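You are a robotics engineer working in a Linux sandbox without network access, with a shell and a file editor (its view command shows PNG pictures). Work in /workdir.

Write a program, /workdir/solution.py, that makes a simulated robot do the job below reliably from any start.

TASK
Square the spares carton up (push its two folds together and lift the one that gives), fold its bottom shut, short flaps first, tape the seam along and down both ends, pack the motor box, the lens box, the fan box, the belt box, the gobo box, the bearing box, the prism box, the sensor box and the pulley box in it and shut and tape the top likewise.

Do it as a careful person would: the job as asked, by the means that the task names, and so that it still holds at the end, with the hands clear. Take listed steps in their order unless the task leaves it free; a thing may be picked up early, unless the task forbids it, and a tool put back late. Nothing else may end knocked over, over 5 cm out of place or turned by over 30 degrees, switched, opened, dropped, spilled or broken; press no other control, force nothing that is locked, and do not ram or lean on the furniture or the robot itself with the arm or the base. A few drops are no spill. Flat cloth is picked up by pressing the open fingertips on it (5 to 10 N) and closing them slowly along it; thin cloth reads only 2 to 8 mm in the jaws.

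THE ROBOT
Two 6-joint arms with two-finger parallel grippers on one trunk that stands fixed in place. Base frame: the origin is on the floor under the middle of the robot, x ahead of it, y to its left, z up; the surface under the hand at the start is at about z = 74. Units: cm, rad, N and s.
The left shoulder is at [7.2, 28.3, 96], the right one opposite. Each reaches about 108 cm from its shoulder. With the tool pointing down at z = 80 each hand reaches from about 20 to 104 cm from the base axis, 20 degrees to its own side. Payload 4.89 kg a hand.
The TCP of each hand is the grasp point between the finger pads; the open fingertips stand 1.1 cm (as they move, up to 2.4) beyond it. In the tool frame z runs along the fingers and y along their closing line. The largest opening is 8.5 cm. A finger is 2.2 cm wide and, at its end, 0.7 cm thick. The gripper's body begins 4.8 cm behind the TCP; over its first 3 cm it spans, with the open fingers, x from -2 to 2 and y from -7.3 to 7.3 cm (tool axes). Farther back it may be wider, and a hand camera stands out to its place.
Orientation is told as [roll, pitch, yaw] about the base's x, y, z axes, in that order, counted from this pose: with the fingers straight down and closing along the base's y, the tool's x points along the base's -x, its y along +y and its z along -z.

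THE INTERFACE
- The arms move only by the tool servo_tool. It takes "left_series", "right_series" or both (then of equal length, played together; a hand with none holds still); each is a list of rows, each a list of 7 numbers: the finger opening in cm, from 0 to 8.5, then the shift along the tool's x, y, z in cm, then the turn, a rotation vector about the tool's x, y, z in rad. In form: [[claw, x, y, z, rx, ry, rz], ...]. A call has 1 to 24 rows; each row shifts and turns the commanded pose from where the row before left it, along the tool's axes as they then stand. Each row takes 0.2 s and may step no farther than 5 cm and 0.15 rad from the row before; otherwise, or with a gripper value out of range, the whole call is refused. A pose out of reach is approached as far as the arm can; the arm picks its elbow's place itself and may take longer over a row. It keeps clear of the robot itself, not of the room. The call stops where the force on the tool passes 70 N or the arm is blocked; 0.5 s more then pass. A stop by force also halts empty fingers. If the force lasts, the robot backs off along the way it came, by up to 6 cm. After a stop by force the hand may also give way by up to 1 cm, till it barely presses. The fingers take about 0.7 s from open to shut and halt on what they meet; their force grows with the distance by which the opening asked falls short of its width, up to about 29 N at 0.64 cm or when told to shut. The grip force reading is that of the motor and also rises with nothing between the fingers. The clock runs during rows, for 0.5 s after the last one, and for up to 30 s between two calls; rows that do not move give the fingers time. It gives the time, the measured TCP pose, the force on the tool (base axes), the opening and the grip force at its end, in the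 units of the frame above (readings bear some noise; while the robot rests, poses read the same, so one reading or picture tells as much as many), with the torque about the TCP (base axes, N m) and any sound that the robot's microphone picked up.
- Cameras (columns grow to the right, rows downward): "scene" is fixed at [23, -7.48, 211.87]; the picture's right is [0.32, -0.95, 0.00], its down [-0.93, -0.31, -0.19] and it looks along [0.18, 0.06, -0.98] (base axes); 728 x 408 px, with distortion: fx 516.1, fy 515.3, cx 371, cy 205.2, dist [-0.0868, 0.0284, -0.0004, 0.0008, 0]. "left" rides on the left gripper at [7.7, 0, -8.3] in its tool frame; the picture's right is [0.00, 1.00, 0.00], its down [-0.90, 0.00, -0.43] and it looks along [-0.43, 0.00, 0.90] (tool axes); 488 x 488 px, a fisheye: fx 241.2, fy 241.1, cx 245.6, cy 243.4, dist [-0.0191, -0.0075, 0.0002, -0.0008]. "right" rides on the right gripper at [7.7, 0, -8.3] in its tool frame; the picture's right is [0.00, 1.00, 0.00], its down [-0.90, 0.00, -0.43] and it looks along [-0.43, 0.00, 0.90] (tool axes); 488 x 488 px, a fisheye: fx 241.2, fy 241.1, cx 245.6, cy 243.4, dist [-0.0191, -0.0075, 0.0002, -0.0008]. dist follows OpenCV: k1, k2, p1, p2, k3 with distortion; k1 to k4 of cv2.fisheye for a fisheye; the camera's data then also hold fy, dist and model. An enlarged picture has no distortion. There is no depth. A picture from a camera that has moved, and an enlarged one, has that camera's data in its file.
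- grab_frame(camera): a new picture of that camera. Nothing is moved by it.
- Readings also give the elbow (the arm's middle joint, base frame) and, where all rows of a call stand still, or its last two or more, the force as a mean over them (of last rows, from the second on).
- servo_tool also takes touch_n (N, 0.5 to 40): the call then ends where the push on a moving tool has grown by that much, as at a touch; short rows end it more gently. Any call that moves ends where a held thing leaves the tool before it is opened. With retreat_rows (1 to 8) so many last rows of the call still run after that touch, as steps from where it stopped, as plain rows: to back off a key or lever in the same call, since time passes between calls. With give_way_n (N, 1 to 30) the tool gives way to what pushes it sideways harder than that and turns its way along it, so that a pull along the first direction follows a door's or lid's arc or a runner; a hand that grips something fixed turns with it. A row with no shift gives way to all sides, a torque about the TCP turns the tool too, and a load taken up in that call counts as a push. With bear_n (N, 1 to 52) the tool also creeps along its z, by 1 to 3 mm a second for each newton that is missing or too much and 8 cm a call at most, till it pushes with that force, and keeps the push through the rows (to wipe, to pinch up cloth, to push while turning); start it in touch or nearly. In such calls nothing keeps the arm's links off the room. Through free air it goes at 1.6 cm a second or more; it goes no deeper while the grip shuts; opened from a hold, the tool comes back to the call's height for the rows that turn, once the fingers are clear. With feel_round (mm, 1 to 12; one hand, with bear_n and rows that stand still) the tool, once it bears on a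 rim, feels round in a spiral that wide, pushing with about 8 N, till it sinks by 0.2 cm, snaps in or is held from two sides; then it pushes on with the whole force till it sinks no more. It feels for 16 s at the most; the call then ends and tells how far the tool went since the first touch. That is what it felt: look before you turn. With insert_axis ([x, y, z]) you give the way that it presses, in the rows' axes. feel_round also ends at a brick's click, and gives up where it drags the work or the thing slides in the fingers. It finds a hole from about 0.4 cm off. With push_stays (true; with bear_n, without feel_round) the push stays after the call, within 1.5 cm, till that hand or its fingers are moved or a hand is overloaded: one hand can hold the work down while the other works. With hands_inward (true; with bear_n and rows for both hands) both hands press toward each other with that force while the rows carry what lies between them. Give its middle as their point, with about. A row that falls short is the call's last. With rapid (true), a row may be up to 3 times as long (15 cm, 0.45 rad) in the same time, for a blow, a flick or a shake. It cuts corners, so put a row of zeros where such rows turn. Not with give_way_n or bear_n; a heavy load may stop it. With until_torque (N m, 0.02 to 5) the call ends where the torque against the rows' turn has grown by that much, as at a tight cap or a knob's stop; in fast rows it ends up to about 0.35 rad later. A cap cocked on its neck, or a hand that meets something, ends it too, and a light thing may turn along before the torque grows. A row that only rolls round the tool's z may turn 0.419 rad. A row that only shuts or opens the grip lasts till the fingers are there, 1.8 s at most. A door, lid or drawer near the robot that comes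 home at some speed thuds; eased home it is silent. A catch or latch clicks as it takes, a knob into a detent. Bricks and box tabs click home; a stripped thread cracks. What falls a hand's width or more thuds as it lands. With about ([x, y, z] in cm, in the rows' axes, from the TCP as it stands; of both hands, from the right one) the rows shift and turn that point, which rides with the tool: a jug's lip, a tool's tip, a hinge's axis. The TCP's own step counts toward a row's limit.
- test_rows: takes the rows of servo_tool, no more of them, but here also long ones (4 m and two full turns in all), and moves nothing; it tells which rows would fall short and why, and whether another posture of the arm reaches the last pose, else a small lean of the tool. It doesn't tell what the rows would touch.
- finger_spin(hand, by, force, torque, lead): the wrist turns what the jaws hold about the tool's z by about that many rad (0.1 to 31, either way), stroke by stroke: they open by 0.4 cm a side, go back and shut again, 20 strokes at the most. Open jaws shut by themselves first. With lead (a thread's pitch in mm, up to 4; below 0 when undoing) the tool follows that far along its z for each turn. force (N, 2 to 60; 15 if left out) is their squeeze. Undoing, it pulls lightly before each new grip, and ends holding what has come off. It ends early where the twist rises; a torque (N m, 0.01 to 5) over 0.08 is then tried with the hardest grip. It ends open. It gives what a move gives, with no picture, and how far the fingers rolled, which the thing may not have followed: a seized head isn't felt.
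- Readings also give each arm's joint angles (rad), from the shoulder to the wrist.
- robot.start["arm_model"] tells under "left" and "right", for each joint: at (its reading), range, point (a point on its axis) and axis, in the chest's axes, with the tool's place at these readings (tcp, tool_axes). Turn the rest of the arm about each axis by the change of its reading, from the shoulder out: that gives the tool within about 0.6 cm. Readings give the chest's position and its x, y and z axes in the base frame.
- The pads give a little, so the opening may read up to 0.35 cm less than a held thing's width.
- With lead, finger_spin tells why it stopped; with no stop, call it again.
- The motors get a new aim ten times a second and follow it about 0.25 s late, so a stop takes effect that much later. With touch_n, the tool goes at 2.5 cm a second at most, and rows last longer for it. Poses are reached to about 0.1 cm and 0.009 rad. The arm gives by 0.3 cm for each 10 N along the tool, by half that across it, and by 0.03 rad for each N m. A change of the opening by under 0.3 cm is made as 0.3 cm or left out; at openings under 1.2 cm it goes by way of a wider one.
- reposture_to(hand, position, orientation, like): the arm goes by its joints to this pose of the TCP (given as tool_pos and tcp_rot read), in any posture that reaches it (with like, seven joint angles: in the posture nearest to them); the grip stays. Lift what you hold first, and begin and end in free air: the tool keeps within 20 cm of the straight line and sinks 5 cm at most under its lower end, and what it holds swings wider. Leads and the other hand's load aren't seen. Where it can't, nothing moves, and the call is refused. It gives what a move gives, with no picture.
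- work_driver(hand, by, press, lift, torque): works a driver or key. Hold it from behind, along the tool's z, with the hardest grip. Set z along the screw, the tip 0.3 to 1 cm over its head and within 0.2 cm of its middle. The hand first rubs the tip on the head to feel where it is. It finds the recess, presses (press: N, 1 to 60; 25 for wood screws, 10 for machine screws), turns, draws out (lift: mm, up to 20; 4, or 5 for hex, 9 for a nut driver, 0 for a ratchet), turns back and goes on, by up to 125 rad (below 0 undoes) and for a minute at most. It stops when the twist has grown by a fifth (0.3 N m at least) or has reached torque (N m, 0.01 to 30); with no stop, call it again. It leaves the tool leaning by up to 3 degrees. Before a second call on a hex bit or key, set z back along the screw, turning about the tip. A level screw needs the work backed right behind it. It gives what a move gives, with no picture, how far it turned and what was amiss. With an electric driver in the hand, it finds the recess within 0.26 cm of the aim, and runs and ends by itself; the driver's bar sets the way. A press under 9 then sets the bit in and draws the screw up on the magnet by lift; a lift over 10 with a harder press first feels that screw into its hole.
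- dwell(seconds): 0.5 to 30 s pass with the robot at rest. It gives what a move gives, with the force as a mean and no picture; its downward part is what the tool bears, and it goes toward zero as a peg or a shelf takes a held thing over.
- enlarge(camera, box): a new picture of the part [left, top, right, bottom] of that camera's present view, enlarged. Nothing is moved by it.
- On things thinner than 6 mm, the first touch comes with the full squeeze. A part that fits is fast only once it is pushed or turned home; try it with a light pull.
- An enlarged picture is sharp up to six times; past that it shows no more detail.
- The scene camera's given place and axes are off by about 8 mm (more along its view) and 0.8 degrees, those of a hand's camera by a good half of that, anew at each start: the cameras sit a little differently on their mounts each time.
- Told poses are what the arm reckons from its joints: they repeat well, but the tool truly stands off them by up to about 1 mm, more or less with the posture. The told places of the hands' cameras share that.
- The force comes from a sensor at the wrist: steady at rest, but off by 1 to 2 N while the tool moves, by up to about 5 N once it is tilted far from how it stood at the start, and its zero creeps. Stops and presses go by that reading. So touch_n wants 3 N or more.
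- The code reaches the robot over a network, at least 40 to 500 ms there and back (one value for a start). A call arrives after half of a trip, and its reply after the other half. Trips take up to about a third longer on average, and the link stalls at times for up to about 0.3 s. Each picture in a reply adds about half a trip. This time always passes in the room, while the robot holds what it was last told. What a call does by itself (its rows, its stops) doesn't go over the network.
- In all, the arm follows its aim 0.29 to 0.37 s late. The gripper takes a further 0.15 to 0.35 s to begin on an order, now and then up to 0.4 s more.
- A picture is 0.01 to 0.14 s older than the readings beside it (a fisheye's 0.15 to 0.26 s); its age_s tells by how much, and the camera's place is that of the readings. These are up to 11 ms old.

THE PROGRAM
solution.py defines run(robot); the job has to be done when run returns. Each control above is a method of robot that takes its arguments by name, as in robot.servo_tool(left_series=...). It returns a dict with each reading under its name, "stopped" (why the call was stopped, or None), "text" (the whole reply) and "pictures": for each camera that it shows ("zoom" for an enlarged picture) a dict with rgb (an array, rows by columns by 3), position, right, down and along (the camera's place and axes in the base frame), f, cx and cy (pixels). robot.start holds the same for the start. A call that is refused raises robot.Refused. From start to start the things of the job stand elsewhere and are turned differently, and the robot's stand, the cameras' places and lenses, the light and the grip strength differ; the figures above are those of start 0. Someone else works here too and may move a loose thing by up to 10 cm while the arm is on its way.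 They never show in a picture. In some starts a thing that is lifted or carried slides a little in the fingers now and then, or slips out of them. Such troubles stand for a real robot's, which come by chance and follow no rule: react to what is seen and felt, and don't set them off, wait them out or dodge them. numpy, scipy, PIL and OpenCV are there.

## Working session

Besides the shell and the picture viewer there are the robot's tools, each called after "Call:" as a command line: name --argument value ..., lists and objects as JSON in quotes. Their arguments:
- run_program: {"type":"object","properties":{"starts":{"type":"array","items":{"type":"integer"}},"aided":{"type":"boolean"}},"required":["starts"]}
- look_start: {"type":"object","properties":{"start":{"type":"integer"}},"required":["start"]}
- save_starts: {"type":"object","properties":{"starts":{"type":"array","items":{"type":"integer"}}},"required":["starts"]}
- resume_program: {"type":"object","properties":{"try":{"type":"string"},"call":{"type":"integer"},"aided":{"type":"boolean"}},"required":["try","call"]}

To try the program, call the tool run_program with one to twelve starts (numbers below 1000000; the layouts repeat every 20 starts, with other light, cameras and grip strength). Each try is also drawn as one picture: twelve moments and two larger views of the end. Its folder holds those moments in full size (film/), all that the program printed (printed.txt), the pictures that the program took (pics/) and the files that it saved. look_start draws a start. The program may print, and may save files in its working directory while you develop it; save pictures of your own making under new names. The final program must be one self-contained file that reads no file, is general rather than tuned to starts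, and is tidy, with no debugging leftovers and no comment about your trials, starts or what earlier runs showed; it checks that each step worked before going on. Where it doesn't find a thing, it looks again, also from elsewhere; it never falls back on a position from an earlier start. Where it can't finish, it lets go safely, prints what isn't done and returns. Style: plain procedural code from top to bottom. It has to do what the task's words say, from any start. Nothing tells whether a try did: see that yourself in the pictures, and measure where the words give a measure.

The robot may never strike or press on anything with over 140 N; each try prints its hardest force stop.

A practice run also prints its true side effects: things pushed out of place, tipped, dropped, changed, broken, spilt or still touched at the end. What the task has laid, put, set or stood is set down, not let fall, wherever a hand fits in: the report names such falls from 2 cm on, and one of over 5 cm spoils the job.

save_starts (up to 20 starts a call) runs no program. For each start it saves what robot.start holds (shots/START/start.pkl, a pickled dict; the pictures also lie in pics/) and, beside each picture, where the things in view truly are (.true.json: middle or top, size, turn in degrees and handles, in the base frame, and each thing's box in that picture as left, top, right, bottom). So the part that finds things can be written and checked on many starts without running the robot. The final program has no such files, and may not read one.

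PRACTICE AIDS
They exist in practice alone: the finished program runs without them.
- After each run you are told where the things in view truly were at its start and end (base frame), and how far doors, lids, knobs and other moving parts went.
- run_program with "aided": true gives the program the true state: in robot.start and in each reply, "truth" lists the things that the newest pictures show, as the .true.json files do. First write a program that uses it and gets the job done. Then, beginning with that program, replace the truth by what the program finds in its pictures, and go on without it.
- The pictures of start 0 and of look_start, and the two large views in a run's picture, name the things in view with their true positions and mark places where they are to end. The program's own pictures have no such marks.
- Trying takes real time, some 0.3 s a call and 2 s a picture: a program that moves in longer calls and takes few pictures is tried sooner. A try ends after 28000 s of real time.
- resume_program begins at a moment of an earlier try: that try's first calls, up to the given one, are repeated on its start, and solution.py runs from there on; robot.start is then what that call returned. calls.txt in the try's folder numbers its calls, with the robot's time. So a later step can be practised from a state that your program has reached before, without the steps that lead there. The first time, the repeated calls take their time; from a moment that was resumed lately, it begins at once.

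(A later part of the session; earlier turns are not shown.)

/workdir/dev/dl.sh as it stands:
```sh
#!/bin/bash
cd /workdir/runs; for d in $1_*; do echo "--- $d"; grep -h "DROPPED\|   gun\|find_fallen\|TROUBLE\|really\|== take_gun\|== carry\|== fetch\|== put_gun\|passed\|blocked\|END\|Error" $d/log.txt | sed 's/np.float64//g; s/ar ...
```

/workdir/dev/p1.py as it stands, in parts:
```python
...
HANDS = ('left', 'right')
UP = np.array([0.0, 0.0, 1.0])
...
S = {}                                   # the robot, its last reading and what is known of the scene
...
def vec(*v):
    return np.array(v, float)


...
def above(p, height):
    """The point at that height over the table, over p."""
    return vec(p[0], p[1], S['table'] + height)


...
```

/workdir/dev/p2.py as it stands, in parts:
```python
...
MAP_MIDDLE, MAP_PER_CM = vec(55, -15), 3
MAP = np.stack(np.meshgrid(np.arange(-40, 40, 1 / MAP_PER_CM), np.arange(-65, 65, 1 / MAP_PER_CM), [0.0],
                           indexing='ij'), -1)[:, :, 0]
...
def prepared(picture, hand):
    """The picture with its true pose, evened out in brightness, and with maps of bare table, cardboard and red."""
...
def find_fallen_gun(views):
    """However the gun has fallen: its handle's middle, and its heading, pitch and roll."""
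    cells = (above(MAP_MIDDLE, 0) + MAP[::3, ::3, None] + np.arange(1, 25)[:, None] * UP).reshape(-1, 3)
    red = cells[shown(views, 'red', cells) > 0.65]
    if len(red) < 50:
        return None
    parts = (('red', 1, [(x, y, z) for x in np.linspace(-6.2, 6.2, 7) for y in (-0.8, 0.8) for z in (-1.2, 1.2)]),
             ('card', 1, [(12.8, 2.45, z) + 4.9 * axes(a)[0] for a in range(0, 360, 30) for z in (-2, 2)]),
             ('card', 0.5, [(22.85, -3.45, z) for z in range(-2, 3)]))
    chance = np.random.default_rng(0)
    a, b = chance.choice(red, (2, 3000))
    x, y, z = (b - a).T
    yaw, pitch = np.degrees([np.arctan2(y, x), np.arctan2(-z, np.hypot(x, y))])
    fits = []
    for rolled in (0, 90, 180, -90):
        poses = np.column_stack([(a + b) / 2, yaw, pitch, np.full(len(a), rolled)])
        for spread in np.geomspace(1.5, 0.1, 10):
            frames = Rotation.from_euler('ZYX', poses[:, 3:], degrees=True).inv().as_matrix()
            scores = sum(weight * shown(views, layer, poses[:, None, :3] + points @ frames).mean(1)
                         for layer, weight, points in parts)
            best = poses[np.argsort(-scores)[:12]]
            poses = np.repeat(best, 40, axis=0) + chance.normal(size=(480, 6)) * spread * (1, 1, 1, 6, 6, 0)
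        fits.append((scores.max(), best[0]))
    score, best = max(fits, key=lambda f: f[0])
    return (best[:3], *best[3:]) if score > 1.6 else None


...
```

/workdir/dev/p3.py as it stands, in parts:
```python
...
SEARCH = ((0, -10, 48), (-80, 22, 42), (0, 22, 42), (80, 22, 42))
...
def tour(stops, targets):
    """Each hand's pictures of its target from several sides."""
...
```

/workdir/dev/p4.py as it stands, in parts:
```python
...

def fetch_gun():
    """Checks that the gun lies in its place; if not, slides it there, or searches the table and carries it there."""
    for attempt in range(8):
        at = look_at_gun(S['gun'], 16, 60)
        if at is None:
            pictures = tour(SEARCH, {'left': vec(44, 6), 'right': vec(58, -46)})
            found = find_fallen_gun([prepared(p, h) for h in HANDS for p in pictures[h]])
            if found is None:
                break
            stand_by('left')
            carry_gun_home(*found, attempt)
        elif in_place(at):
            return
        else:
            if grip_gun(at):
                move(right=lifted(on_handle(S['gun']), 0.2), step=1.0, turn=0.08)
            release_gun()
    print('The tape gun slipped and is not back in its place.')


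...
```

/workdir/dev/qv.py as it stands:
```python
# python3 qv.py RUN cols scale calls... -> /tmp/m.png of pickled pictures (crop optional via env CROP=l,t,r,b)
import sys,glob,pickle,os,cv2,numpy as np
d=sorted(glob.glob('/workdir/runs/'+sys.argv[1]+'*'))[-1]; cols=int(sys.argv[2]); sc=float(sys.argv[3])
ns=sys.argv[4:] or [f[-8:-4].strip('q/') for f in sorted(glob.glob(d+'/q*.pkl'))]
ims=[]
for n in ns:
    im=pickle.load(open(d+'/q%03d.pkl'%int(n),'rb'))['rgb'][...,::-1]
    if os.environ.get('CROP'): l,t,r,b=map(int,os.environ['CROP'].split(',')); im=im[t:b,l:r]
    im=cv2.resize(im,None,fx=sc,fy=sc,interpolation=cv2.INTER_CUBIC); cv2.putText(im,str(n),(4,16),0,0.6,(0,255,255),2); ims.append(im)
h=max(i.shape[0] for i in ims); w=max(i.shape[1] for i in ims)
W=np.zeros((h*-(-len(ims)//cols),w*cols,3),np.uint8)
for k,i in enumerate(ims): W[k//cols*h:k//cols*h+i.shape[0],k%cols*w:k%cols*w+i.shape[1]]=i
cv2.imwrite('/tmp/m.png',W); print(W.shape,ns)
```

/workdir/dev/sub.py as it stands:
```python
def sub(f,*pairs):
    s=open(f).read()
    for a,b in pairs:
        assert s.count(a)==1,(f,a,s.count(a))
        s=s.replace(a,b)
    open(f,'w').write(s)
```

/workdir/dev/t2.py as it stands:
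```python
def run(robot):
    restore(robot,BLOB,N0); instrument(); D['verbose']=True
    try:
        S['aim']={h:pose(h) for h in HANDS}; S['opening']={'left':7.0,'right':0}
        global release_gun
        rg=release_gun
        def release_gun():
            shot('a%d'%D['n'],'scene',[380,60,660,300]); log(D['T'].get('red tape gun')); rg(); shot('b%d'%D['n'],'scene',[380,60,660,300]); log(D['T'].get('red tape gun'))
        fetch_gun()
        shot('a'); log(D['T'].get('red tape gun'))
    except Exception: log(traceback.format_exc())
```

```bash
cd /workdir/dev; ./dl.sh 119
```

```text
--- 119_start621
take_gun1 | #269 DROPPED t489 R [ 55.6 -21.7 113.1] [ 0.6 -0.3 -1.1] 3.5 rip land < tape_right_end < tape_seam | gun {'centre': [55.7, -22.1, 105.5], 'yaw': 128.0, 'tilt': 89 | TROUBLE #274 the tape gun slipped out of the jaws put_gun_back1 fetch_gun1 TAPED=False
take_gun2 | #437 DROPPED t730 R [ 61.2 -31.5 116.2] [ 1.5 -0.6 -4. ] 0.0 tape_seam | gun None | find_fallen_gun() #477 -> (([ 67.5, -52.7, 76.9]), (100.3), (-22.5), (-90.0)) carry_gun_home1 fetch_gun2 TAPED=True
take_gun3 | #618 DROPPED t1023 R [ 33.9 14. 104.8] [ 0.9 1.2 -3.9] 2.3 tape_left_end < tape_seam | gun {'centre': [37.2, 8.5, 102.4], 'yaw': -56.0, 'tilt': 93 put_gun_back2 fetch_gun3 TAPED=True
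take_gun4 put_gun_back3 fetch_gun4 TAPED=True
take_gun5 | #1143 DROPPED t1871 R [ 54.3 -20.9 106.6] [ 1. -0.4 -1. ] 3.4 rip land < tape_right_end < tape_seam | gun {'centre': [54.4, -21.6, 98.5], 'yaw': 111.0, 'tilt': 91 | TROUBLE #1146 the tape gun slipped out of the jaws put_gun_back4 fetch_gun5 TAPED=False
take_gun6 | #1222 DROPPED t2000 R [ 65.8 -38.2 93.6] [ 1.9 -1.7 -4.1] 2.2 land < tape_right_end < tape_seam | gun {'centre': [64.3, -35.5, 86.0], 'yaw': 123.0, 'tilt': 91 put_gun_back5 fetch_gun6 TAPED=True
take_gun7 | #1461 DROPPED t2337 R [ 37.2 5.1 104.5] [ 0.7 -1.8 -3.6] 0.0 tape_seam | gun {'centre': [39.2, -2.8, 81.4], 'yaw': 94.0, 'tilt': 90 | find_fallen_gun() #1502 -> (([ 39.6, -10.5, 85.5 ]), (94.6), (17.8), (-90.0)) carry_gun_home2 fetch_gun7 TAPED=True
take_gun8 put_gun_back6 fetch_gun8 TAPED=True
| END #1702 
--- 119_start625
take_gun1 | #330 DROPPED t592 R [32. 11.5 95.6] [ 0.5 1.4 -0.5] 2.5 land < tape_left_end < tape_seam | gun {'centre': [34.9, 7.3, 96.1], 'yaw': -54.0, 'tilt': 91 | TROUBLE #334 the tape gun slipped out of the jaws put_gun_back1 fetch_gun1 TAPED=False
take_gun2 | #428 DROPPED t745 R [ 54.9 -21.4 113.2] [0.7 1.9 3. ] 3.4 land < tape_right_end < tape_seam | gun {'centre': [55.3, -22.1, 106.0], 'yaw': 123.0, 'tilt': 90 | TROUBLE #432 the tape gun slipped out of the jaws put_gun_back2 fetch_gun2 TAPED=False
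take_gun3 | #501 DROPPED t865 R [ 54.7 -55.5 104.8] [1.6 3.2 2.8] 0.0 turn_wrist < tape_seam | gun None | TROUBLE #507 the tape gun slipped out of the jaws | find_fallen_gun() #549 -> (([ 73.0, -55.2, 76.9]), (180.7), (-23.0), (-90.0)) carry_gun_home1 fetch_gun3 TAPED=False
take_gun4 put_gun_back3 fetch_gun4 TAPED=True
take_gun5 | #1055 DROPPED t1809 R [ 54.4 -20.9 105.8] [0.5 2.3 3. ] 3.5 snap, rip land < tape_right_end < tape_seam | gun {'centre': [54.8, -21.3, 98.4], 'yaw': 114.0, 'tilt': 92 | TROUBLE #1058 the tape gun slipped out of the jaws put_gun_back4 fetch_gun5 TAPED=False
take_gun6 | #1158 DROPPED t1967 R [ 54.4 -21.2 106. ] [0.2 2.1 2.2] 3.4 rip land < tape_right_end < tape_seam | gun {'centre': [54.5, -22.1, 98.6], 'yaw': 130.0, 'tilt': 89 | TROUBLE #1161 the tape gun slipped out of the jaws put_gun_back5 fetch_gun6 TAPED=False
take_gun7 | #1329 DROPPED t2215 R [ 63.6 -34.1 103.3] [ 1. -0.7 0.3] 2.2 rip turn_wrist < tape_seam | gun {'centre': [62.3, -32.0, 87.6], 'yaw': 125.0, 'tilt': 90 put_gun_back6 fetch_gun7 TAPED=True
take_gun8 put_gun_back7 fetch_gun8 TAPED=True
| END #1513 
--- 119_start627
take_gun1 | #286 DROPPED t501 R [ 63.9 -29.5 103.6] [ 1.2 -0.3 3.6] 0.0 turn_wrist < tape_seam | gun {'centre': [68.4, -37.5, 78.9], 'yaw': 117.0, 'tilt': 90 | find_fallen_gun() #324 -> (([ 72.4, -45.2, 77.1]), (118.2), (-22.5), (-90.0)) carry_gun_home1 fetch_gun1 TAPED=True
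take_gun2 | #496 DROPPED t851 R [ 60.8 -25. 113. ] [ 2.3 -0.3 4.1] 0.0 tape_seam | gun None | find_fallen_gun() #536 -> (([ 79.3, -39.8 , 77.1 ]), (144.8), (-23.5), (-90.0)) carry_gun_home2 fetch_gun2 TAPED=True
take_gun3 | #716 DROPPED t1211 R [ 55.4 -16.9 119.3] [1.4 0.2 3.1] 0.0 tape_seam | gun None fetch_gun3 TAPED=True
take_gun4 put_gun_back1 fetch_gun4 TAPED=True
take_gun5 | #1317 DROPPED t2229 R [ 39.6 4.9 111.5] [ 0.8 -0.7 3.5] 0.0 tape_seam | gun None | find_fallen_gun() #1357 -> (([ 32.3, -12.4, 76.6]), (81.0), (2.7), (0.0)) carry_gun_home3 fetch_gun5 TAPED=True
take_gun6 | #1428 DROPPED t2446 R [ 54.5 -55.6 104.9] [ 2.6 -0.3 1.1] 0.0 turn_wrist < tape_seam | gun {'centre': [65.9, -56.7, 78.9], 'yaw': 173.0, 'tilt': 90 | TROUBLE #1434 the tape gun slipped out of the jaws | find_fallen_gun() #1476 -> (([ 74.7, -57.7, 77.1]), (173.0), (-23.3), (-90.0)) carry_gun_home4 fetch_gun6 TAPED=True
take_gun7 | #1582 DROPPED t2726 R [ 60.8 -26.2 103.7] [ 2.1 -1. 3.4] 2.3 tape_right_end < tape_seam | gun {'centre': [61.1, -26.3, 88.8], 'yaw': 124.0, 'tilt': 90 | TROUBLE #1587 the tape gun slid too far in the jaws put_gun_back2 fetch_gun7 TAPED=True
take_gun8 put_gun_back3 fetch_gun8 TAPED=True
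| END #1779 
--- 119_start629
take_gun1 | #241 DROPPED t425 R [ 66.9 -37.8 100.4] [-4.6 -2.4 -3.4] 2.5 land < tape_right_end < tape_seam | gun None | TROUBLE #244 the tape gun slipped out of the jaws put_gun_back1 fetch_gun1 TAPED=False
take_gun2 | #378 DROPPED t628 R [31.4 12.4 95.3] [-4.6 -1.1 -3.6] 2.2 land < tape_left_end < tape_seam | gun {'centre': [34.8, 7.7, 96.6], 'yaw': -54.0, 'tilt': 90 put_gun_back2 fetch_gun2 TAPED=True
take_gun3 | #492 DROPPED t794 R [ 55.4 -21.1 113.2] [-4.9 -0.8 0.3] 3.5 rip land < tape_right_end < tape_seam | gun {'centre': [55.6, -21.4, 105.5], 'yaw': 127.0, 'tilt': 90 | TROUBLE #497 the tape gun slipped out of the jaws put_gun_back3 fetch_gun3 TAPED=True
take_gun4 put_gun_back4 fetch_gun4 TAPED=True
take_gun5 | #1024 DROPPED t1646 R [31.6 12.2 88.1] [-4.8 -1.2 -2.7] 2.1 land < tape_left_end < tape_seam | gun {'centre': [34.4, 7.8, 89.5], 'yaw': -56.0, 'tilt': 90 put_gun_back5 fetch_gun5 TAPED=True
take_gun6 | #1194 DROPPED t1891 R [32. 12.1 88.2] [-4.8 -0.9 -3.2] 2.2 land < tape_left_end < tape_seam | gun {'centre': [35.0, 8.1, 89.4], 'yaw': -53.0, 'tilt': 91 put_gun_back6 fetch_gun6 TAPED=True
take_gun7 | #1393 DROPPED t2175 R [ 54.3 -21.2 111.9] [-4. -0.7 -3. ] 0.0 tape_seam | gun {'centre': [55.6, -19.7, 87.7], 'yaw': 140.0, 'tilt': 102 | find_fallen_gun() #1433 -> (([ 60.2, -24.3, 84.6]), (128.4), (-7.5), (0.0)) carry_gun_home1 | find_fallen_gun() #1478 -> (([ 58.7, -24.9, 84.6 ]), (125.2), (-8.8), (0.0)) carry_gun_home2 | find_fallen_gun() #1521 -> (([ 58.6, -24.8, 84.6]), (125.0), (-7.9), (0.0)) carry_gun_home3 | find_fallen_gun() #1573 -> (([ 61.1, -29.8, 78.6]), (122.4), (-62.1), (-90.0)) carry_gun_home4 | find_fallen_gun() #1617 -> (([ 61.1, -29.9, 78.6]), (121.5), (-62.4), (-90.0)) carry_gun_home5 | find_fallen_gun() #1661 ->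 (([ 61.1, -30.0, 78.5]), (122.1), (-61.6), (-90.0)) carry_gun_home6 fetch_gun7 TAPED=True
take_gun8 put_gun_back7 fetch_gun8 TAPED=True
| END #1863 
--- 119_start630
take_gun1 | #245 DROPPED t425 R [ 55.4 -21.2 113.3] [-1.1 -0.4 3.6] 2.2 rip land < tape_right_end < tape_seam | gun {'centre': [57.4, -24.4, 107.6], 'yaw': -55.0, 'tilt': 90 | TROUBLE #259 the roller did not meet the carton put_gun_back1 fetch_gun1 TAPED=False
take_gun2 | #357 DROPPED t581 R [ 54.8 -19.8 113.4] [-1.1 -0.1 4.3] 3.5 rip land < tape_right_end < tape_seam | gun {'centre': [55.1, -20.2, 105.8], 'yaw': 122.0, 'tilt': 90 | TROUBLE #361 the tape gun slipped out of the jaws put_gun_back2 fetch_gun2 TAPED=False
take_gun3 | #458 DROPPED t730 R [ 56.4 -22. 112.8] [-1.3 -1.4 5.7] 3.5 snap, rip tape_right_end < tape_seam | gun {'centre': [55.9, -21.7, 104.7], 'yaw': 126.0, 'tilt': 90 | TROUBLE #464 the tape gun slipped out of the jaws put_gun_back3 fetch_gun3 TAPED=False
take_gun4 put_gun_back4 fetch_gun4 TAPED=True
take_gun5 | #1024 DROPPED t1611 R [ 60.4 -30.2 112.6] [-1.2 -0.5 3. ] 0.0 tape_seam | gun None | find_fallen_gun() #1064 -> (([ 70.9 , -55.1 , 75.7]), (147.1), (-1.4), (180.0)) carry_gun_home1 | find_fallen_gun() #1117 -> (([ 40.1, -56.0, 76.9]), (60.4), (-23.5), (-90.0)) carry_gun_home2 fetch_gun5 TAPED=True
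take_gun6 | #1292 DROPPED t2043 R [ 56.8 -26.3 112.3] [-1.3 -0.7 3.5] 0.0 tape_seam | gun {'centre': [70.6, -51.3, 76.7], 'yaw': 155.0, 'tilt': 176 | find_fallen_gun() #1332 -> (([ 77.9, -56.8, 75.5]), (152.3), (-3.0), (180.0)) carry_gun_home3 | find_fallen_gun() #1385 -> (([ 40.9 , -56.1, 77.0]), (50.7), (-23.6), (-90.0)) carry_gun_home4 fetch_gun6 TAPED=True
take_gun7 | #1562 DROPPED t2479 R [ 51.2 -16.9 112. ] [-1.2 -0.4 3.5] 0.0 tape_seam | gun {'centre': [25.1, -4.2, 76.7], 'yaw': 85.0, 'tilt': 176 | find_fallen_gun() #1602 -> (([ 22.5, -12.7, 75.4]), (80.8), (-5.2), (180.0)) carry_gun_home5 | find_fallen_gun() #1658 -> (([ 40.6, -55.7, 77.0]), (53.3), (-23.5), (-90.0)) carry_gun_home6 fetch_gun7 TAPED=True
take_gun8 put_gun_back5 fetch_gun8 TAPED=True
| END #1862 
--- 119_start631
take_gun1 | #258 DROPPED t445 R [ 55.2 -21.2 113.2] [ 1.2 5.8 -2.1] 2.2 land < tape_right_end < tape_seam | gun {'centre': [57.4, -24.1, 107.6], 'yaw': -56.0, 'tilt': 90 put_gun_back1 fetch_gun1 TAPED=True
take_gun2 | #415 DROPPED t661 R [ 54.7 -21.6 113.4] [0.4 6.6 2.3] 3.4 land < tape_right_end < tape_seam | gun {'centre': [55.2, -22.3, 105.9], 'yaw': 123.0, 'tilt': 90 | TROUBLE #418 the tape gun slipped out of the jaws put_gun_back2 | find_fallen_gun() #471 -> None fetch_gun2 TAPED=True
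take_gun3 | find_fallen_gun() #554 -> None fetch_gun3 TAPED=True
take_gun4 | find_fallen_gun() #637 -> None fetch_gun4 TAPED=True
take_gun5 | find_fallen_gun() #960 -> None fetch_gun5 TAPED=False
take_gun6 | find_fallen_gun() #1044 -> None fetch_gun6 TAPED=False
take_gun7 | find_fallen_gun() #1128 -> None fetch_gun7 TAPED=False
take_gun8 | find_fallen_gun() #1212 -> None fetch_gun8 TAPED=False
| TROUBLE #1222 the seam could not be shut and taped | END #1224 
```

```bash
cd /workdir/runs; awk '/take_gun2/{n++} n>=1' 119_start631/log.txt | head -24 | cut -c1-260; cd ../dev; ls ../runs/119_start631 | grep '^q4[1-7]' | tr '\n' ' '; python3 qv.py 119_start631 5 0.6 $(ls ../runs/119_start631 | grep '^q4[1-7][0-9].pkl' | cut -c2-4 | head -15)
```

```text
== take_gun2 at #385 t626 mine [ 50.63 -15.56 -56.5 ] true [44.3, -19.7, 86.4] -56.0 90 in [50.6, -15.3, 90.6] -56.0 bbf=90 bw=92 fbf=90 lbf=90 lw=88 rbf=90 rw=88
     -> True 
   slide #389 0.08 0.0 true 0.07 -1.9
   slide #392 0.08 0.0 true 0.09 -1.7
     roll #408 2.21 11.3,-4.5@125:1.2/1.9 11.3,-4.5@125:1.1/1.6 11.3,-4.5@125:4.5/1.4 11.3,-4.5@132:5.1/1.3r 11.3,-4.8@125:6.1/1.3 11.3,-4.4@125:4.3/1.2 11.3,-3.9@125:5.3/1.2r 11.3,-3.3@123:5.0/1.2 11.3,-2.6@118:5.0/1.1 11.3,-2.0@113:5.9/1.2r 11.3,-1.3@110:5.4
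   slide #412 0.05 0.0 true 0.08 -1.4
#415 DROPPED t661 L [46.7 -9.7 92.8] [-2.5  3.2 23.8] 7.28 R [ 54.7 -21.6 113.4] [0.4 6.6 2.3] 3.47   land < tape_right_end < tape_seam
   gun {'name': 'red tape gun', 'centre': [55.2, -22.3, 105.9], 'size': [30.7, 12.5, 5.8], 'yaw': 123.0, 'tilt': 90, 'foot_top_z': [89.9, 121.9], 'handles': [[54.9, -21.8, 115.4]]}
TROUBLE #418 the tape gun slipped out of the jaws roll:1374 < roll:1729 < land:1390 < tape_right_end:1407 < tape_seam:1451 < seal:1497
   slide #420 0.05 0.0 true 2.77 0.4
#421 servo t669 L [ 65.2   2.4 103.9] [ 0.3  0.6 -0.1] 7.0 R [ 57.4 -25.8 119.5] [ 0.6  6.1 -6.2] 2.16  rip, snap
   slide #424 11.00 0.0 true 11.97 5.5
   slide #428 11.00 0.0 true 11.99 5.5
== tape_seam2 at #428 t677 mine [ 50.63 -15.56 -56.5 ] true [44.1, -18.8, 86.4] -54.0 90 in [50.3, -14.3, 90.6] -54.0 bbf=90 bw=92 fbf=90 lbf=90 lw=88 rbf=90 rw=88
#429 servo t678 L [ 65.1   2.4 104. ] [ 0.1  0.4 -0.2] 7.0 R [ 59.7 -58.9 108.8] [ 1.6  5.9 -0.8] 0.0 stopped in row 3 (right hand): the held thing left the tool; thud
== put_gun_back2 at #435 t695 mine [ 50.63 -15.56 -56.5 ] true [44.1, -18.8, 86.4] -54.0 90 in [50.3, -14.3, 90.6] -54.0 bbf=90 bw=92 fbf=90 lbf=90 lw=88 rbf=90 rw=88
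  look_at_gun(16, 60) #454 -> None
  find_fallen_gun() #471 -> None
== fetch_gun2 at #471 t738 mine [ 50.63 -15.56 -56.5 ] true [44.1, -18.8, 86.4] -54.0 90 in [50.3, -14.3, 90.6] -54.0 bbf=90 bw=92 fbf=90 lbf=90 lw=88 rbf=90 rw=88
  look_at_carton() #476 -> 0
   really taped True
== is_taped2 at #481 t750 mine [ 50.27 -14.46 -54.33] true [44.1, -18.8, 86.4] -54.0 90 in [50.3, -14.3, 90.6] -54.0 bbf=90 bw=92 fbf=90 lbf=90 lw=88 rbf=90 rw=88
     -> False 
  press('right', 22) #485 -> -0.17309343325074988
q412.pkl q416.pkl q424.pkl q428.pkl q439.pkl q442.pkl q445.pkl q448.pkl q451.pkl q454.pkl q458.pkl q459.pkl q462.pkl q463.pkl q466.pkl q467.pkl q470.pkl q471.pkl q475.pkl q476.pkl q479.pkl (879, 2185, 3) ['412', '416', '424', '428', '439', '442', '445', '448', '451', '454', '458', '459', '462', '463', '466']
```

View /tmp/m.png

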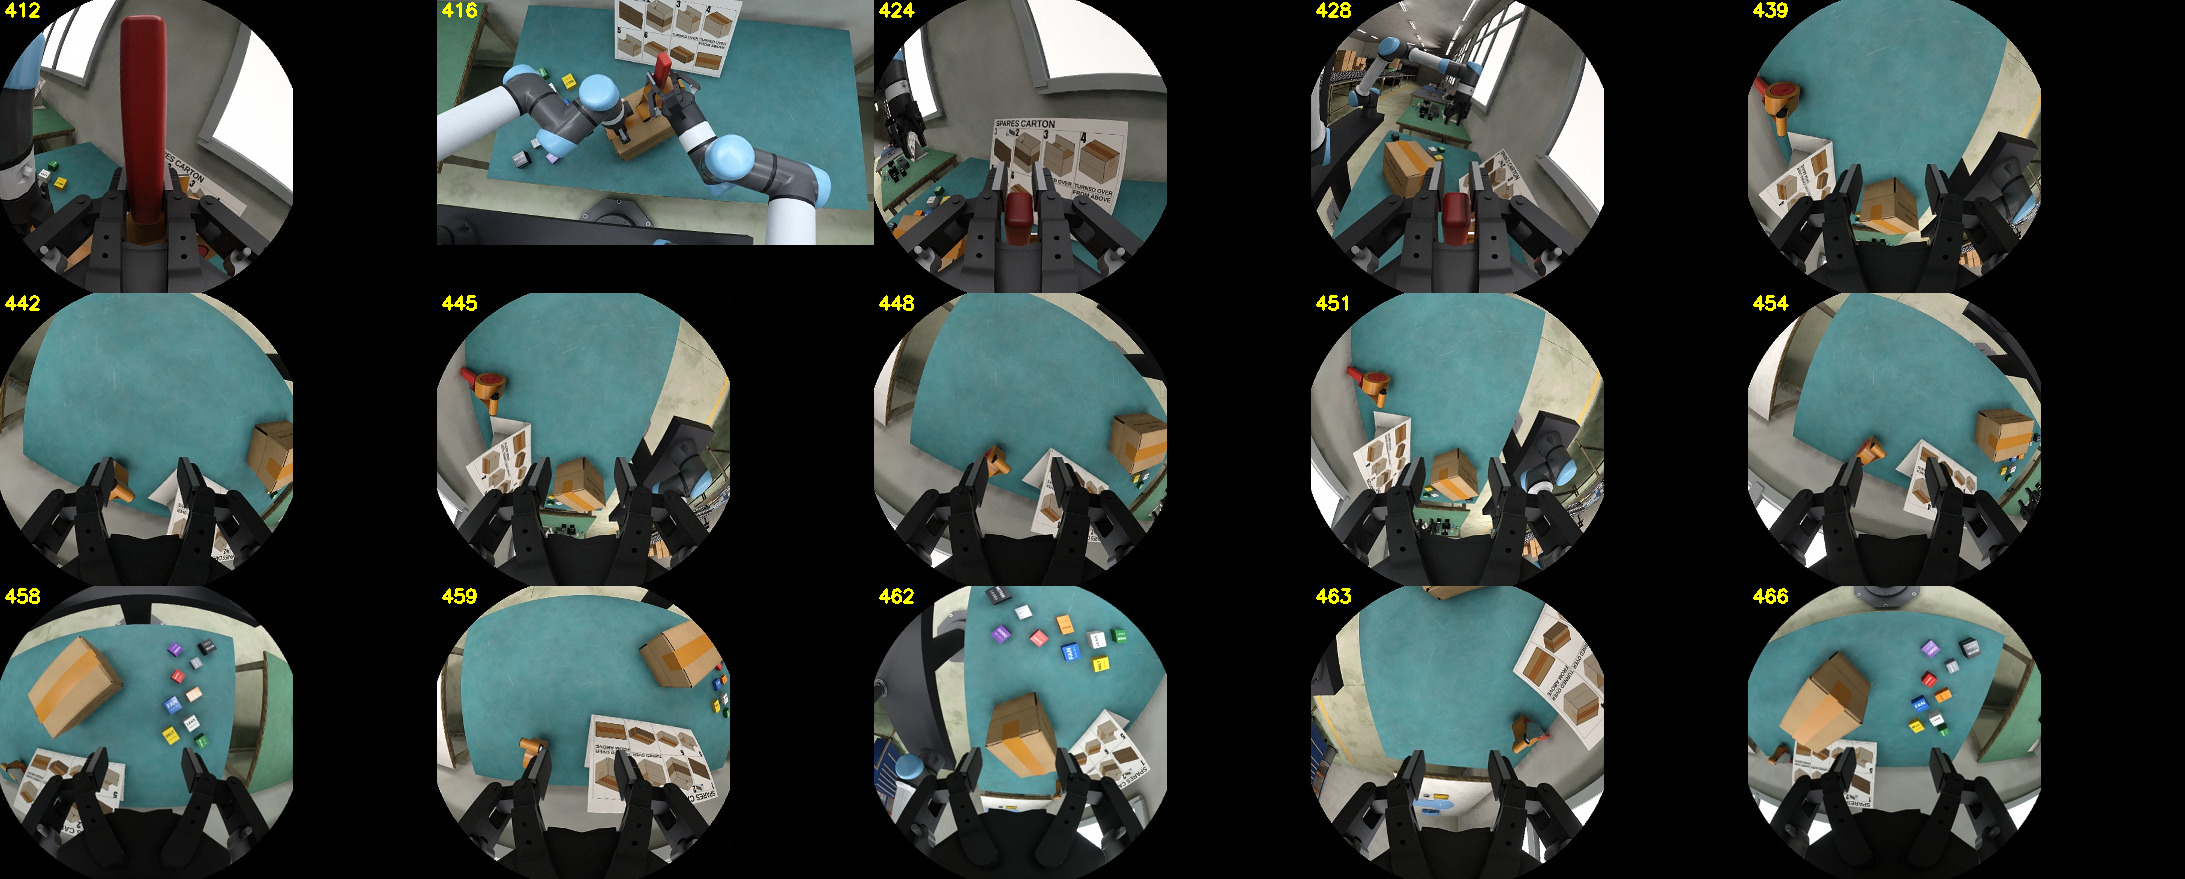

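```bash
cd /workdir/dev; python3 - <<'EOF'
from sub import sub
sub('p2.py',
("""    cells = (above(MAP_MIDDLE, 0) + MAP[::3, ::3, None] + np.arange(1, 25)[:, None] * UP).reshape(-1, 3)
""","""    cells = np.mgrid[10:110, -100:50, 1:25].reshape(3, -1).T + UP * S['table']
"""))
sub('p4.py',
("""def fetch_gun():
""","""def search_gun():
    \"\"\"Looks over the whole table for the fallen gun, round the carton first.\"\"\"
    for left, right in (((44, 6), (58, -46)), ((66, 4), (76, -60)), ((36, 24), (42, -68))):
        pictures = tour(SEARCH, {'left': vec(*left), 'right': vec(*right)})
        found = find_fallen_gun([prepared(p, h) for h in HANDS for p in pictures[h]])
        if found:
            return found
    return None


def fetch_gun():
"""),
("""            pictures = tour(SEARCH, {'left': vec(44, 6), 'right': vec(58, -46)})
            found = find_fallen_gun([prepared(p, h) for h in HANDS for p in pictures[h]])
            if found is None:
""","""            found = search_gun()
            if found is None:
"""))
EOF
python3 rs.py 119_start631 put_gun_back2; sed -n 433,437p ../runs/119_start631/calls.txt; sed -i "s/S\['aim'\]={h:pose(h) for h in HANDS}; S\['opening'\]={'left':7.0,'right':0}/S['aim']={h:pose(h) for h in HANDS}/; s/def release_gun():/def release_gun(*a):/; s/ rg(); / rg(*a); /" t2.py; ./mk.sh p1.py p2.py p3.py p4.py p5.py dbg.py st.py t2.py
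```

```text
/workdir/runs/119_start631 435
433 691.5 s servo_tool
434 693.2 s servo_tool
435 694.8 s servo_tool
436 696.5 s servo_tool
437 699.9 s servo_tool
```

Call:
resume_program --try "119_start631" --call 435 --aided true

```text
start 631: the program ran to its end; ended at 1037 s after 233 calls; force stops 0; side effects: none; picture: runs/120_start631/film.png
truly, at the start (base frame, cm): spares carton middle [40.1, -27.4, 74.2], turned -56.0 degrees; motor box middle [36.1, -5.7, 75.8], turned -121.0 degrees; spares carton inside top [36.5, -29.7, 81.8], turned -56.0 degrees; lens box middle [65.3, -6.7, 75.6], turned 130.0 degrees; fan box middle [56.4, 1.8, 75.2], turned 169.0 degrees; belt box middle [66.7, 5.2, 75.1], turned 162.0 degrees; gobo box middle [37.3, 15.5, 75.0], turned -40.0 degrees; bearing box middle [46.9, 16.2, 75.4], turned 150.0 degrees; prism box middle [55.8, -17.0, 75.5], turned -173.0 degrees; sensor box middle [50.3, -5.2, 75.0], turned -117.0 degrees; pulley box middle [35.5, 5.4, 75.3], turned 162.0 degrees; red tape gun middle [59.6, -63.5, 76.9], turned 26.0 degrees; spares carton back wall middle [48.4, -39.8, 75.1], turned to 178.0 degrees (shut 90.0, open 0.0); spares carton back bottom flap middle [41.2, -44.6, 75.1], turned to 0.0 degrees (shut 90.0, open 0.0); spares carton back top flap middle [55.5, -35.1, 75.1], turned to 0.0 degrees (shut 90.0, open 0.0); carton leaflet middle [85.6, -23.7, 87.3], turned -96.0 degrees
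truly, at the end (base frame, cm): spares carton middle [44.1, -18.8, 86.4], turned -54.0 degrees; motor box middle [35.0, 26.7, 75.8], turned -55.0 degrees; spares carton inside top [50.3, -14.3, 90.6], turned -54.0 degrees; lens box middle [62.1, 21.2, 75.6], turned 125.0 degrees; fan box middle [56.4, 14.7, 75.2], turned 125.0 degrees; belt box middle [66.7, 14.5, 75.1], turned 126.0 degrees; gobo box middle [37.3, 15.5, 75.0], turned -40.0 degrees; bearing box middle [46.9, 16.2, 75.4], turned 150.0 degrees; prism box middle [68.8, 25.9, 75.5], turned -145.0 degrees; sensor box middle [52.5, 21.8, 75.0], turned -145.0 degrees; pulley box middle [41.7, 22.4, 75.3], turned -145.0 degrees; red tape gun middle [59.3, -63.1, 76.9], turned 27.0 degrees; spares carton left wall middle [43.8, -5.4, 86.4], turned to 88.3 degrees (shut 90.0, open 0.0); spares carton left bottom flap middle [45.9, -8.6, 90.8], turned to 90.0 degrees (shut 90.0, open 0.0); spares carton back bottom flap middle [53.6, -12.3, 91.2], turned to 90.3 degrees (shut 90.0, open 0.0); spares carton back wall middle [56.7, -10.0, 86.4], turned to 91.7 degrees (shut 90.0, open 0.0)
truly, parts that move: spares carton back wall turns from 90 (shut) to 0 (open) degrees: 178 at the start, 70.3 to 178 on the way, 91.7 at the end; spares carton back bottom flap turns from 90 (shut) to 0 (open) degrees: 0 at the start, 0 to 90.3 on the way, 90.3 at the end; spares carton back top flap turns from 90 (shut) to 0 (open) degrees: 0 at the start, 0 to 0 on the way, 0 at the end; spares carton left top flap turns from 90 (shut) to 0 (open) degrees: 0 at the start, 0 to 0 on the way, -0 at the end; spares carton front top flap turns from 90 (shut) to 0 (open) degrees: 0 at the start, -0.4 to 0 on the way, -0.4 at the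 end; spares carton left wall turns from 90 (shut) to 0 (open) degrees: 2 at the start, 2 to 109.7 on the way, 88.3 at the end; spares carton front bottom flap turns from 90 (shut) to 0 (open) degrees: 0 at the start, 0 to 90.4 on the way, 90.3 at the end; spares carton left bottom flap turns from 90 (shut) to 0 (open) degrees: 0 at the start, 0 to 92.6 on the way, 90 at the end
```

```bash
cd /workdir/runs/120_start631; grep -v "dwell" log.txt | cut -c1-230 | sed 's/L \[[^]]*\] \[[^]]*\] [0-9.]* //; s/np.float64//g' | grep -v "^    [ab]" | awk '/find_fallen.*array/{p=1} /== carry/{print substr($0,1,40); p=0} p||/find_fallen|look_at_gun/'
```

```text
  look_at_gun(16, 60) #454 -> None
  find_fallen_gun() #471 -> None
  find_fallen_gun() #490 -> (array([ 97.87, -65.37,  76.96]), (162.8149868123203), (-24.318413205266648), (-90.0))
#491 servo t761 R [ 75.1 -65.4 108.1] [ 0.4  0.7 -0.9] 5.49  
#492 servo t764 R [ 75.1 -65.4 108.1] [ 0.7  0.5 -0.9] 5.49  
#493 servo t769 R [ 82.9 -60.3 106. ] [-0.2  0.  -0.2] 8.51  
#494 servo t772 R [ 82.8 -60.3 106. ] [-0.1  0.3 -0.8] 8.51  
#495 servo t778 R [ 86.9 -61.9  94.9] [-0.4  0.3 -0.1] 8.51  
#496 servo t783 R [ 86.9 -62.   83.4] [-0.3 -0.2 -0.1] 8.51  
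#497 servo t785 R [ 86.9 -61.8  83.5] [-1.9  2.7  3.3] 5.63  
#499 servo t789 R [ 82.8 -60.3 110. ] [-0.5 -0.5 -0.9] 0.0  
#500 servo t794 R [ 75.3 -58.6 110. ] [ 0.1 -0.4 -0.8] 0.0  
#501 servo t799 R [ 67.8 -57.  110. ] [-0.1 -0.2 -0.5] 0.0  
#502 servo t800 R [ 67.9 -57.  106.1] [ 0.   0.4 -0.4] 0.0  
#503 servo t806 R [ 67.8 -57.1 100.1] [-0.1  0.5 -0.4] 0.0  
#504 servo t808 R [ 67.7 -57.1  98.1] [-0.2  0.1 -0.6] 0.0  
{'name': 'red tape gun', 'centre': [89.3, -62.9, 78.8], 'size': [30.7, 12.5, 5.8], 'yaw': 167.0, 'tilt': 90, 'foot_top_z': [67.2, 90.4], 'handles': [[98.4, -65.0, 76.9]]}
#506 servo t810 R [ 67.7 -57.1  98.1] [-0.1  0.5 -0.4] 8.51  
#507 servo t812 R [ 65.6 -58.2 104.7] [ 0.2  0.3 -1.3] 8.51  
{'name': 'red tape gun', 'centre': [89.3, -62.9, 78.8], 'size': [30.7, 12.5, 5.8], 'yaw': 167.0, 'tilt': 90, 'foot_top_z': [67.2, 90.4], 'handles': [[98.4, -65.0, 76.9]]}
== carry_gun_home1 at #508 t812 mine [ 5
  look_at_gun(16, 60) #527 -> None
  find_fallen_gun() #544 -> None
  find_fallen_gun() #563 -> (array([ 97.63, -64.98,  77.01]), (167.3850548692191), (-23.709255525692637), (-90.0))
#564 servo t875 R [ 75.  -65.4 108.1] [ 0.2  0.8 -0.8] 8.51  
#565 servo t878 R [ 75.  -65.4 108.1] [ 0.3  0.4 -0.7] 8.51  
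#566 servo t883 R [ 83.3 -58.9 106. ] [-0.7  0.1 -0.8] 5.91  
#567 servo t886 R [ 83.3 -58.9 106. ] [-0.4  0.2 -0.5] 5.91  
#568 servo t892 R [ 91.5 -62.1  98. ] [-0.6  0.  -0.3] 5.91  
#569 servo t893 R [ 92. -62. 102.] [-12.3   4.4  -2.8] 5.96 stopped in row 3 (right hand): the force on the tool changed 
{'name': 'red tape gun', 'centre': [89.3, -62.9, 78.8], 'size': [30.7, 12.5, 5.8], 'yaw': 167.0, 'tilt': 90, 'foot_top_z': [67.2, 90.4], 'handles': [[98.4, -65.0, 76.9]]}
#571 servo t894 R [ 92.6 -61.5  98.3] [-0.2  0.  -0.7] 5.91  
#573 servo t897 R [ 92. -62. 102.] [-0.4 -0.3 -0.9] 5.91  
#574 servo t898 R [ 91.  -61.7 108.8] [-0.8 -0.2 -1.2] 5.91  
{'name': 'red tape gun', 'centre': [89.3, -62.9, 78.8], 'size': [30.7, 12.5, 5.8], 'yaw': 167.0, 'tilt': 90, 'foot_top_z': [67.2, 90.4], 'handles': [[98.4, -65.0, 76.9]]}
== carry_gun_home2 at #575 t898 mine [ 5
  look_at_gun(16, 60) #606 -> None
  find_fallen_gun() #627 -> (array([ 97.39, -64.8 ,  76.83]), (167.8767855361332), (-24.70908275405267), (-90.0))
#628 servo t947 R [ 57.1 -51.3 108.2] [ 0.1  0.7 -0.9] 5.91  
#629 servo t950 R [ 57.1 -51.3 108.2] [ 0.2  0.6 -1.1] 5.91  
#630 servo t956 R [ 82.6 -60.8 106. ] [-0.7 -0.1 -0.8] 8.51  
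#631 servo t958 R [ 82.5 -60.8 106. ] [-0.6 -0.1 -0.8] 8.51  
#632 servo t964 R [ 86.  -62.2  94.9] [-0.2 -0.1 -0.6] 8.51  
#633 servo t969 R [ 85.9 -62.2  83.4] [-0.7 -0.3 -0.2] 8.51  
#634 servo t971 R [ 86.  -62.2  83.5] [-1.5  2.3  2. ] 5.4  
#635 servo t975 R [ 82.5 -60.8 110. ] [-0.5 -0.1 -5.5] 5.4  
#636 servo t980 R [ 75.1 -58.9 110.1] [ 0.7 -0.5 -4.5] 5.4  
#637 servo t985 R [ 67.8 -56.8 110.1] [-0.5 -0.1 -4.7] 5.4  
#638 servo t986 R [ 67.8 -56.9 106.1] [ 0.2  0.6 -4.7] 5.4  
#639 servo t991 R [ 67.6 -56.9 100.1] [-0.5  0.8 -4.8] 5.4  
#640 servo t994 R [ 67.6 -56.9  98.2] [-0.2  0.6 -5.1] 5.4  
#641 servo t1002 R [ 60.7 -60.5  82.1] [1.6 0.5 5.4] 5.4  
{'name': 'red tape gun', 'centre': [56.1, -59.0, 79.0], 'size': [30.7, 12.5, 5.8], 'yaw': 11.0, 'tilt': 45, 'foot_top_z': [68.8, 89.3], 'handles': [[47.2, -62.0, 77.7]]}
#643 servo t1004 R [ 60.7 -60.5  82.1] [ 0.9  1.4 -0.8] 8.51  
#644 servo t1006 R [ 63.  -64.8  86.7] [ 0.8  2.2 -0.6] 8.51  
{'name': 'red tape gun', 'centre': [57.9, -62.9, 76.9], 'size': [30.7, 12.5, 5.8], 'yaw': 0.0, 'tilt': 0, 'foot_top_z': [74.0, 79.8], 'handles': [[48.6, -64.7, 76.9]]}
== carry_gun_home3 at #645 t1006 mine [ 
  look_at_gun(16, 60) #652 -> [ 57.85 -63.06   0.51]
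  look_at_gun(16, 60) #667 -> [ 59.27 -63.17  27.17]
```

```bash
cd /workdir/dev; ./mk.sh p1.py p2.py p3.py p4.py p5.py; wc -l ../solution.py; awk 'length>120' ../solution.py; grep -n -i "truth\|dbg\|pickle\|open(" ../solution.py; python3 -c "import ast;ast.parse(open('/workdir/solution.py').read())"; python3 -m pyflakes ../solution.py 2>&1 | head; mkdir -p bak120; cp p?.py bak120/
```

```text
1655 ../solution.py
python3.13: No module named pyflakes
```

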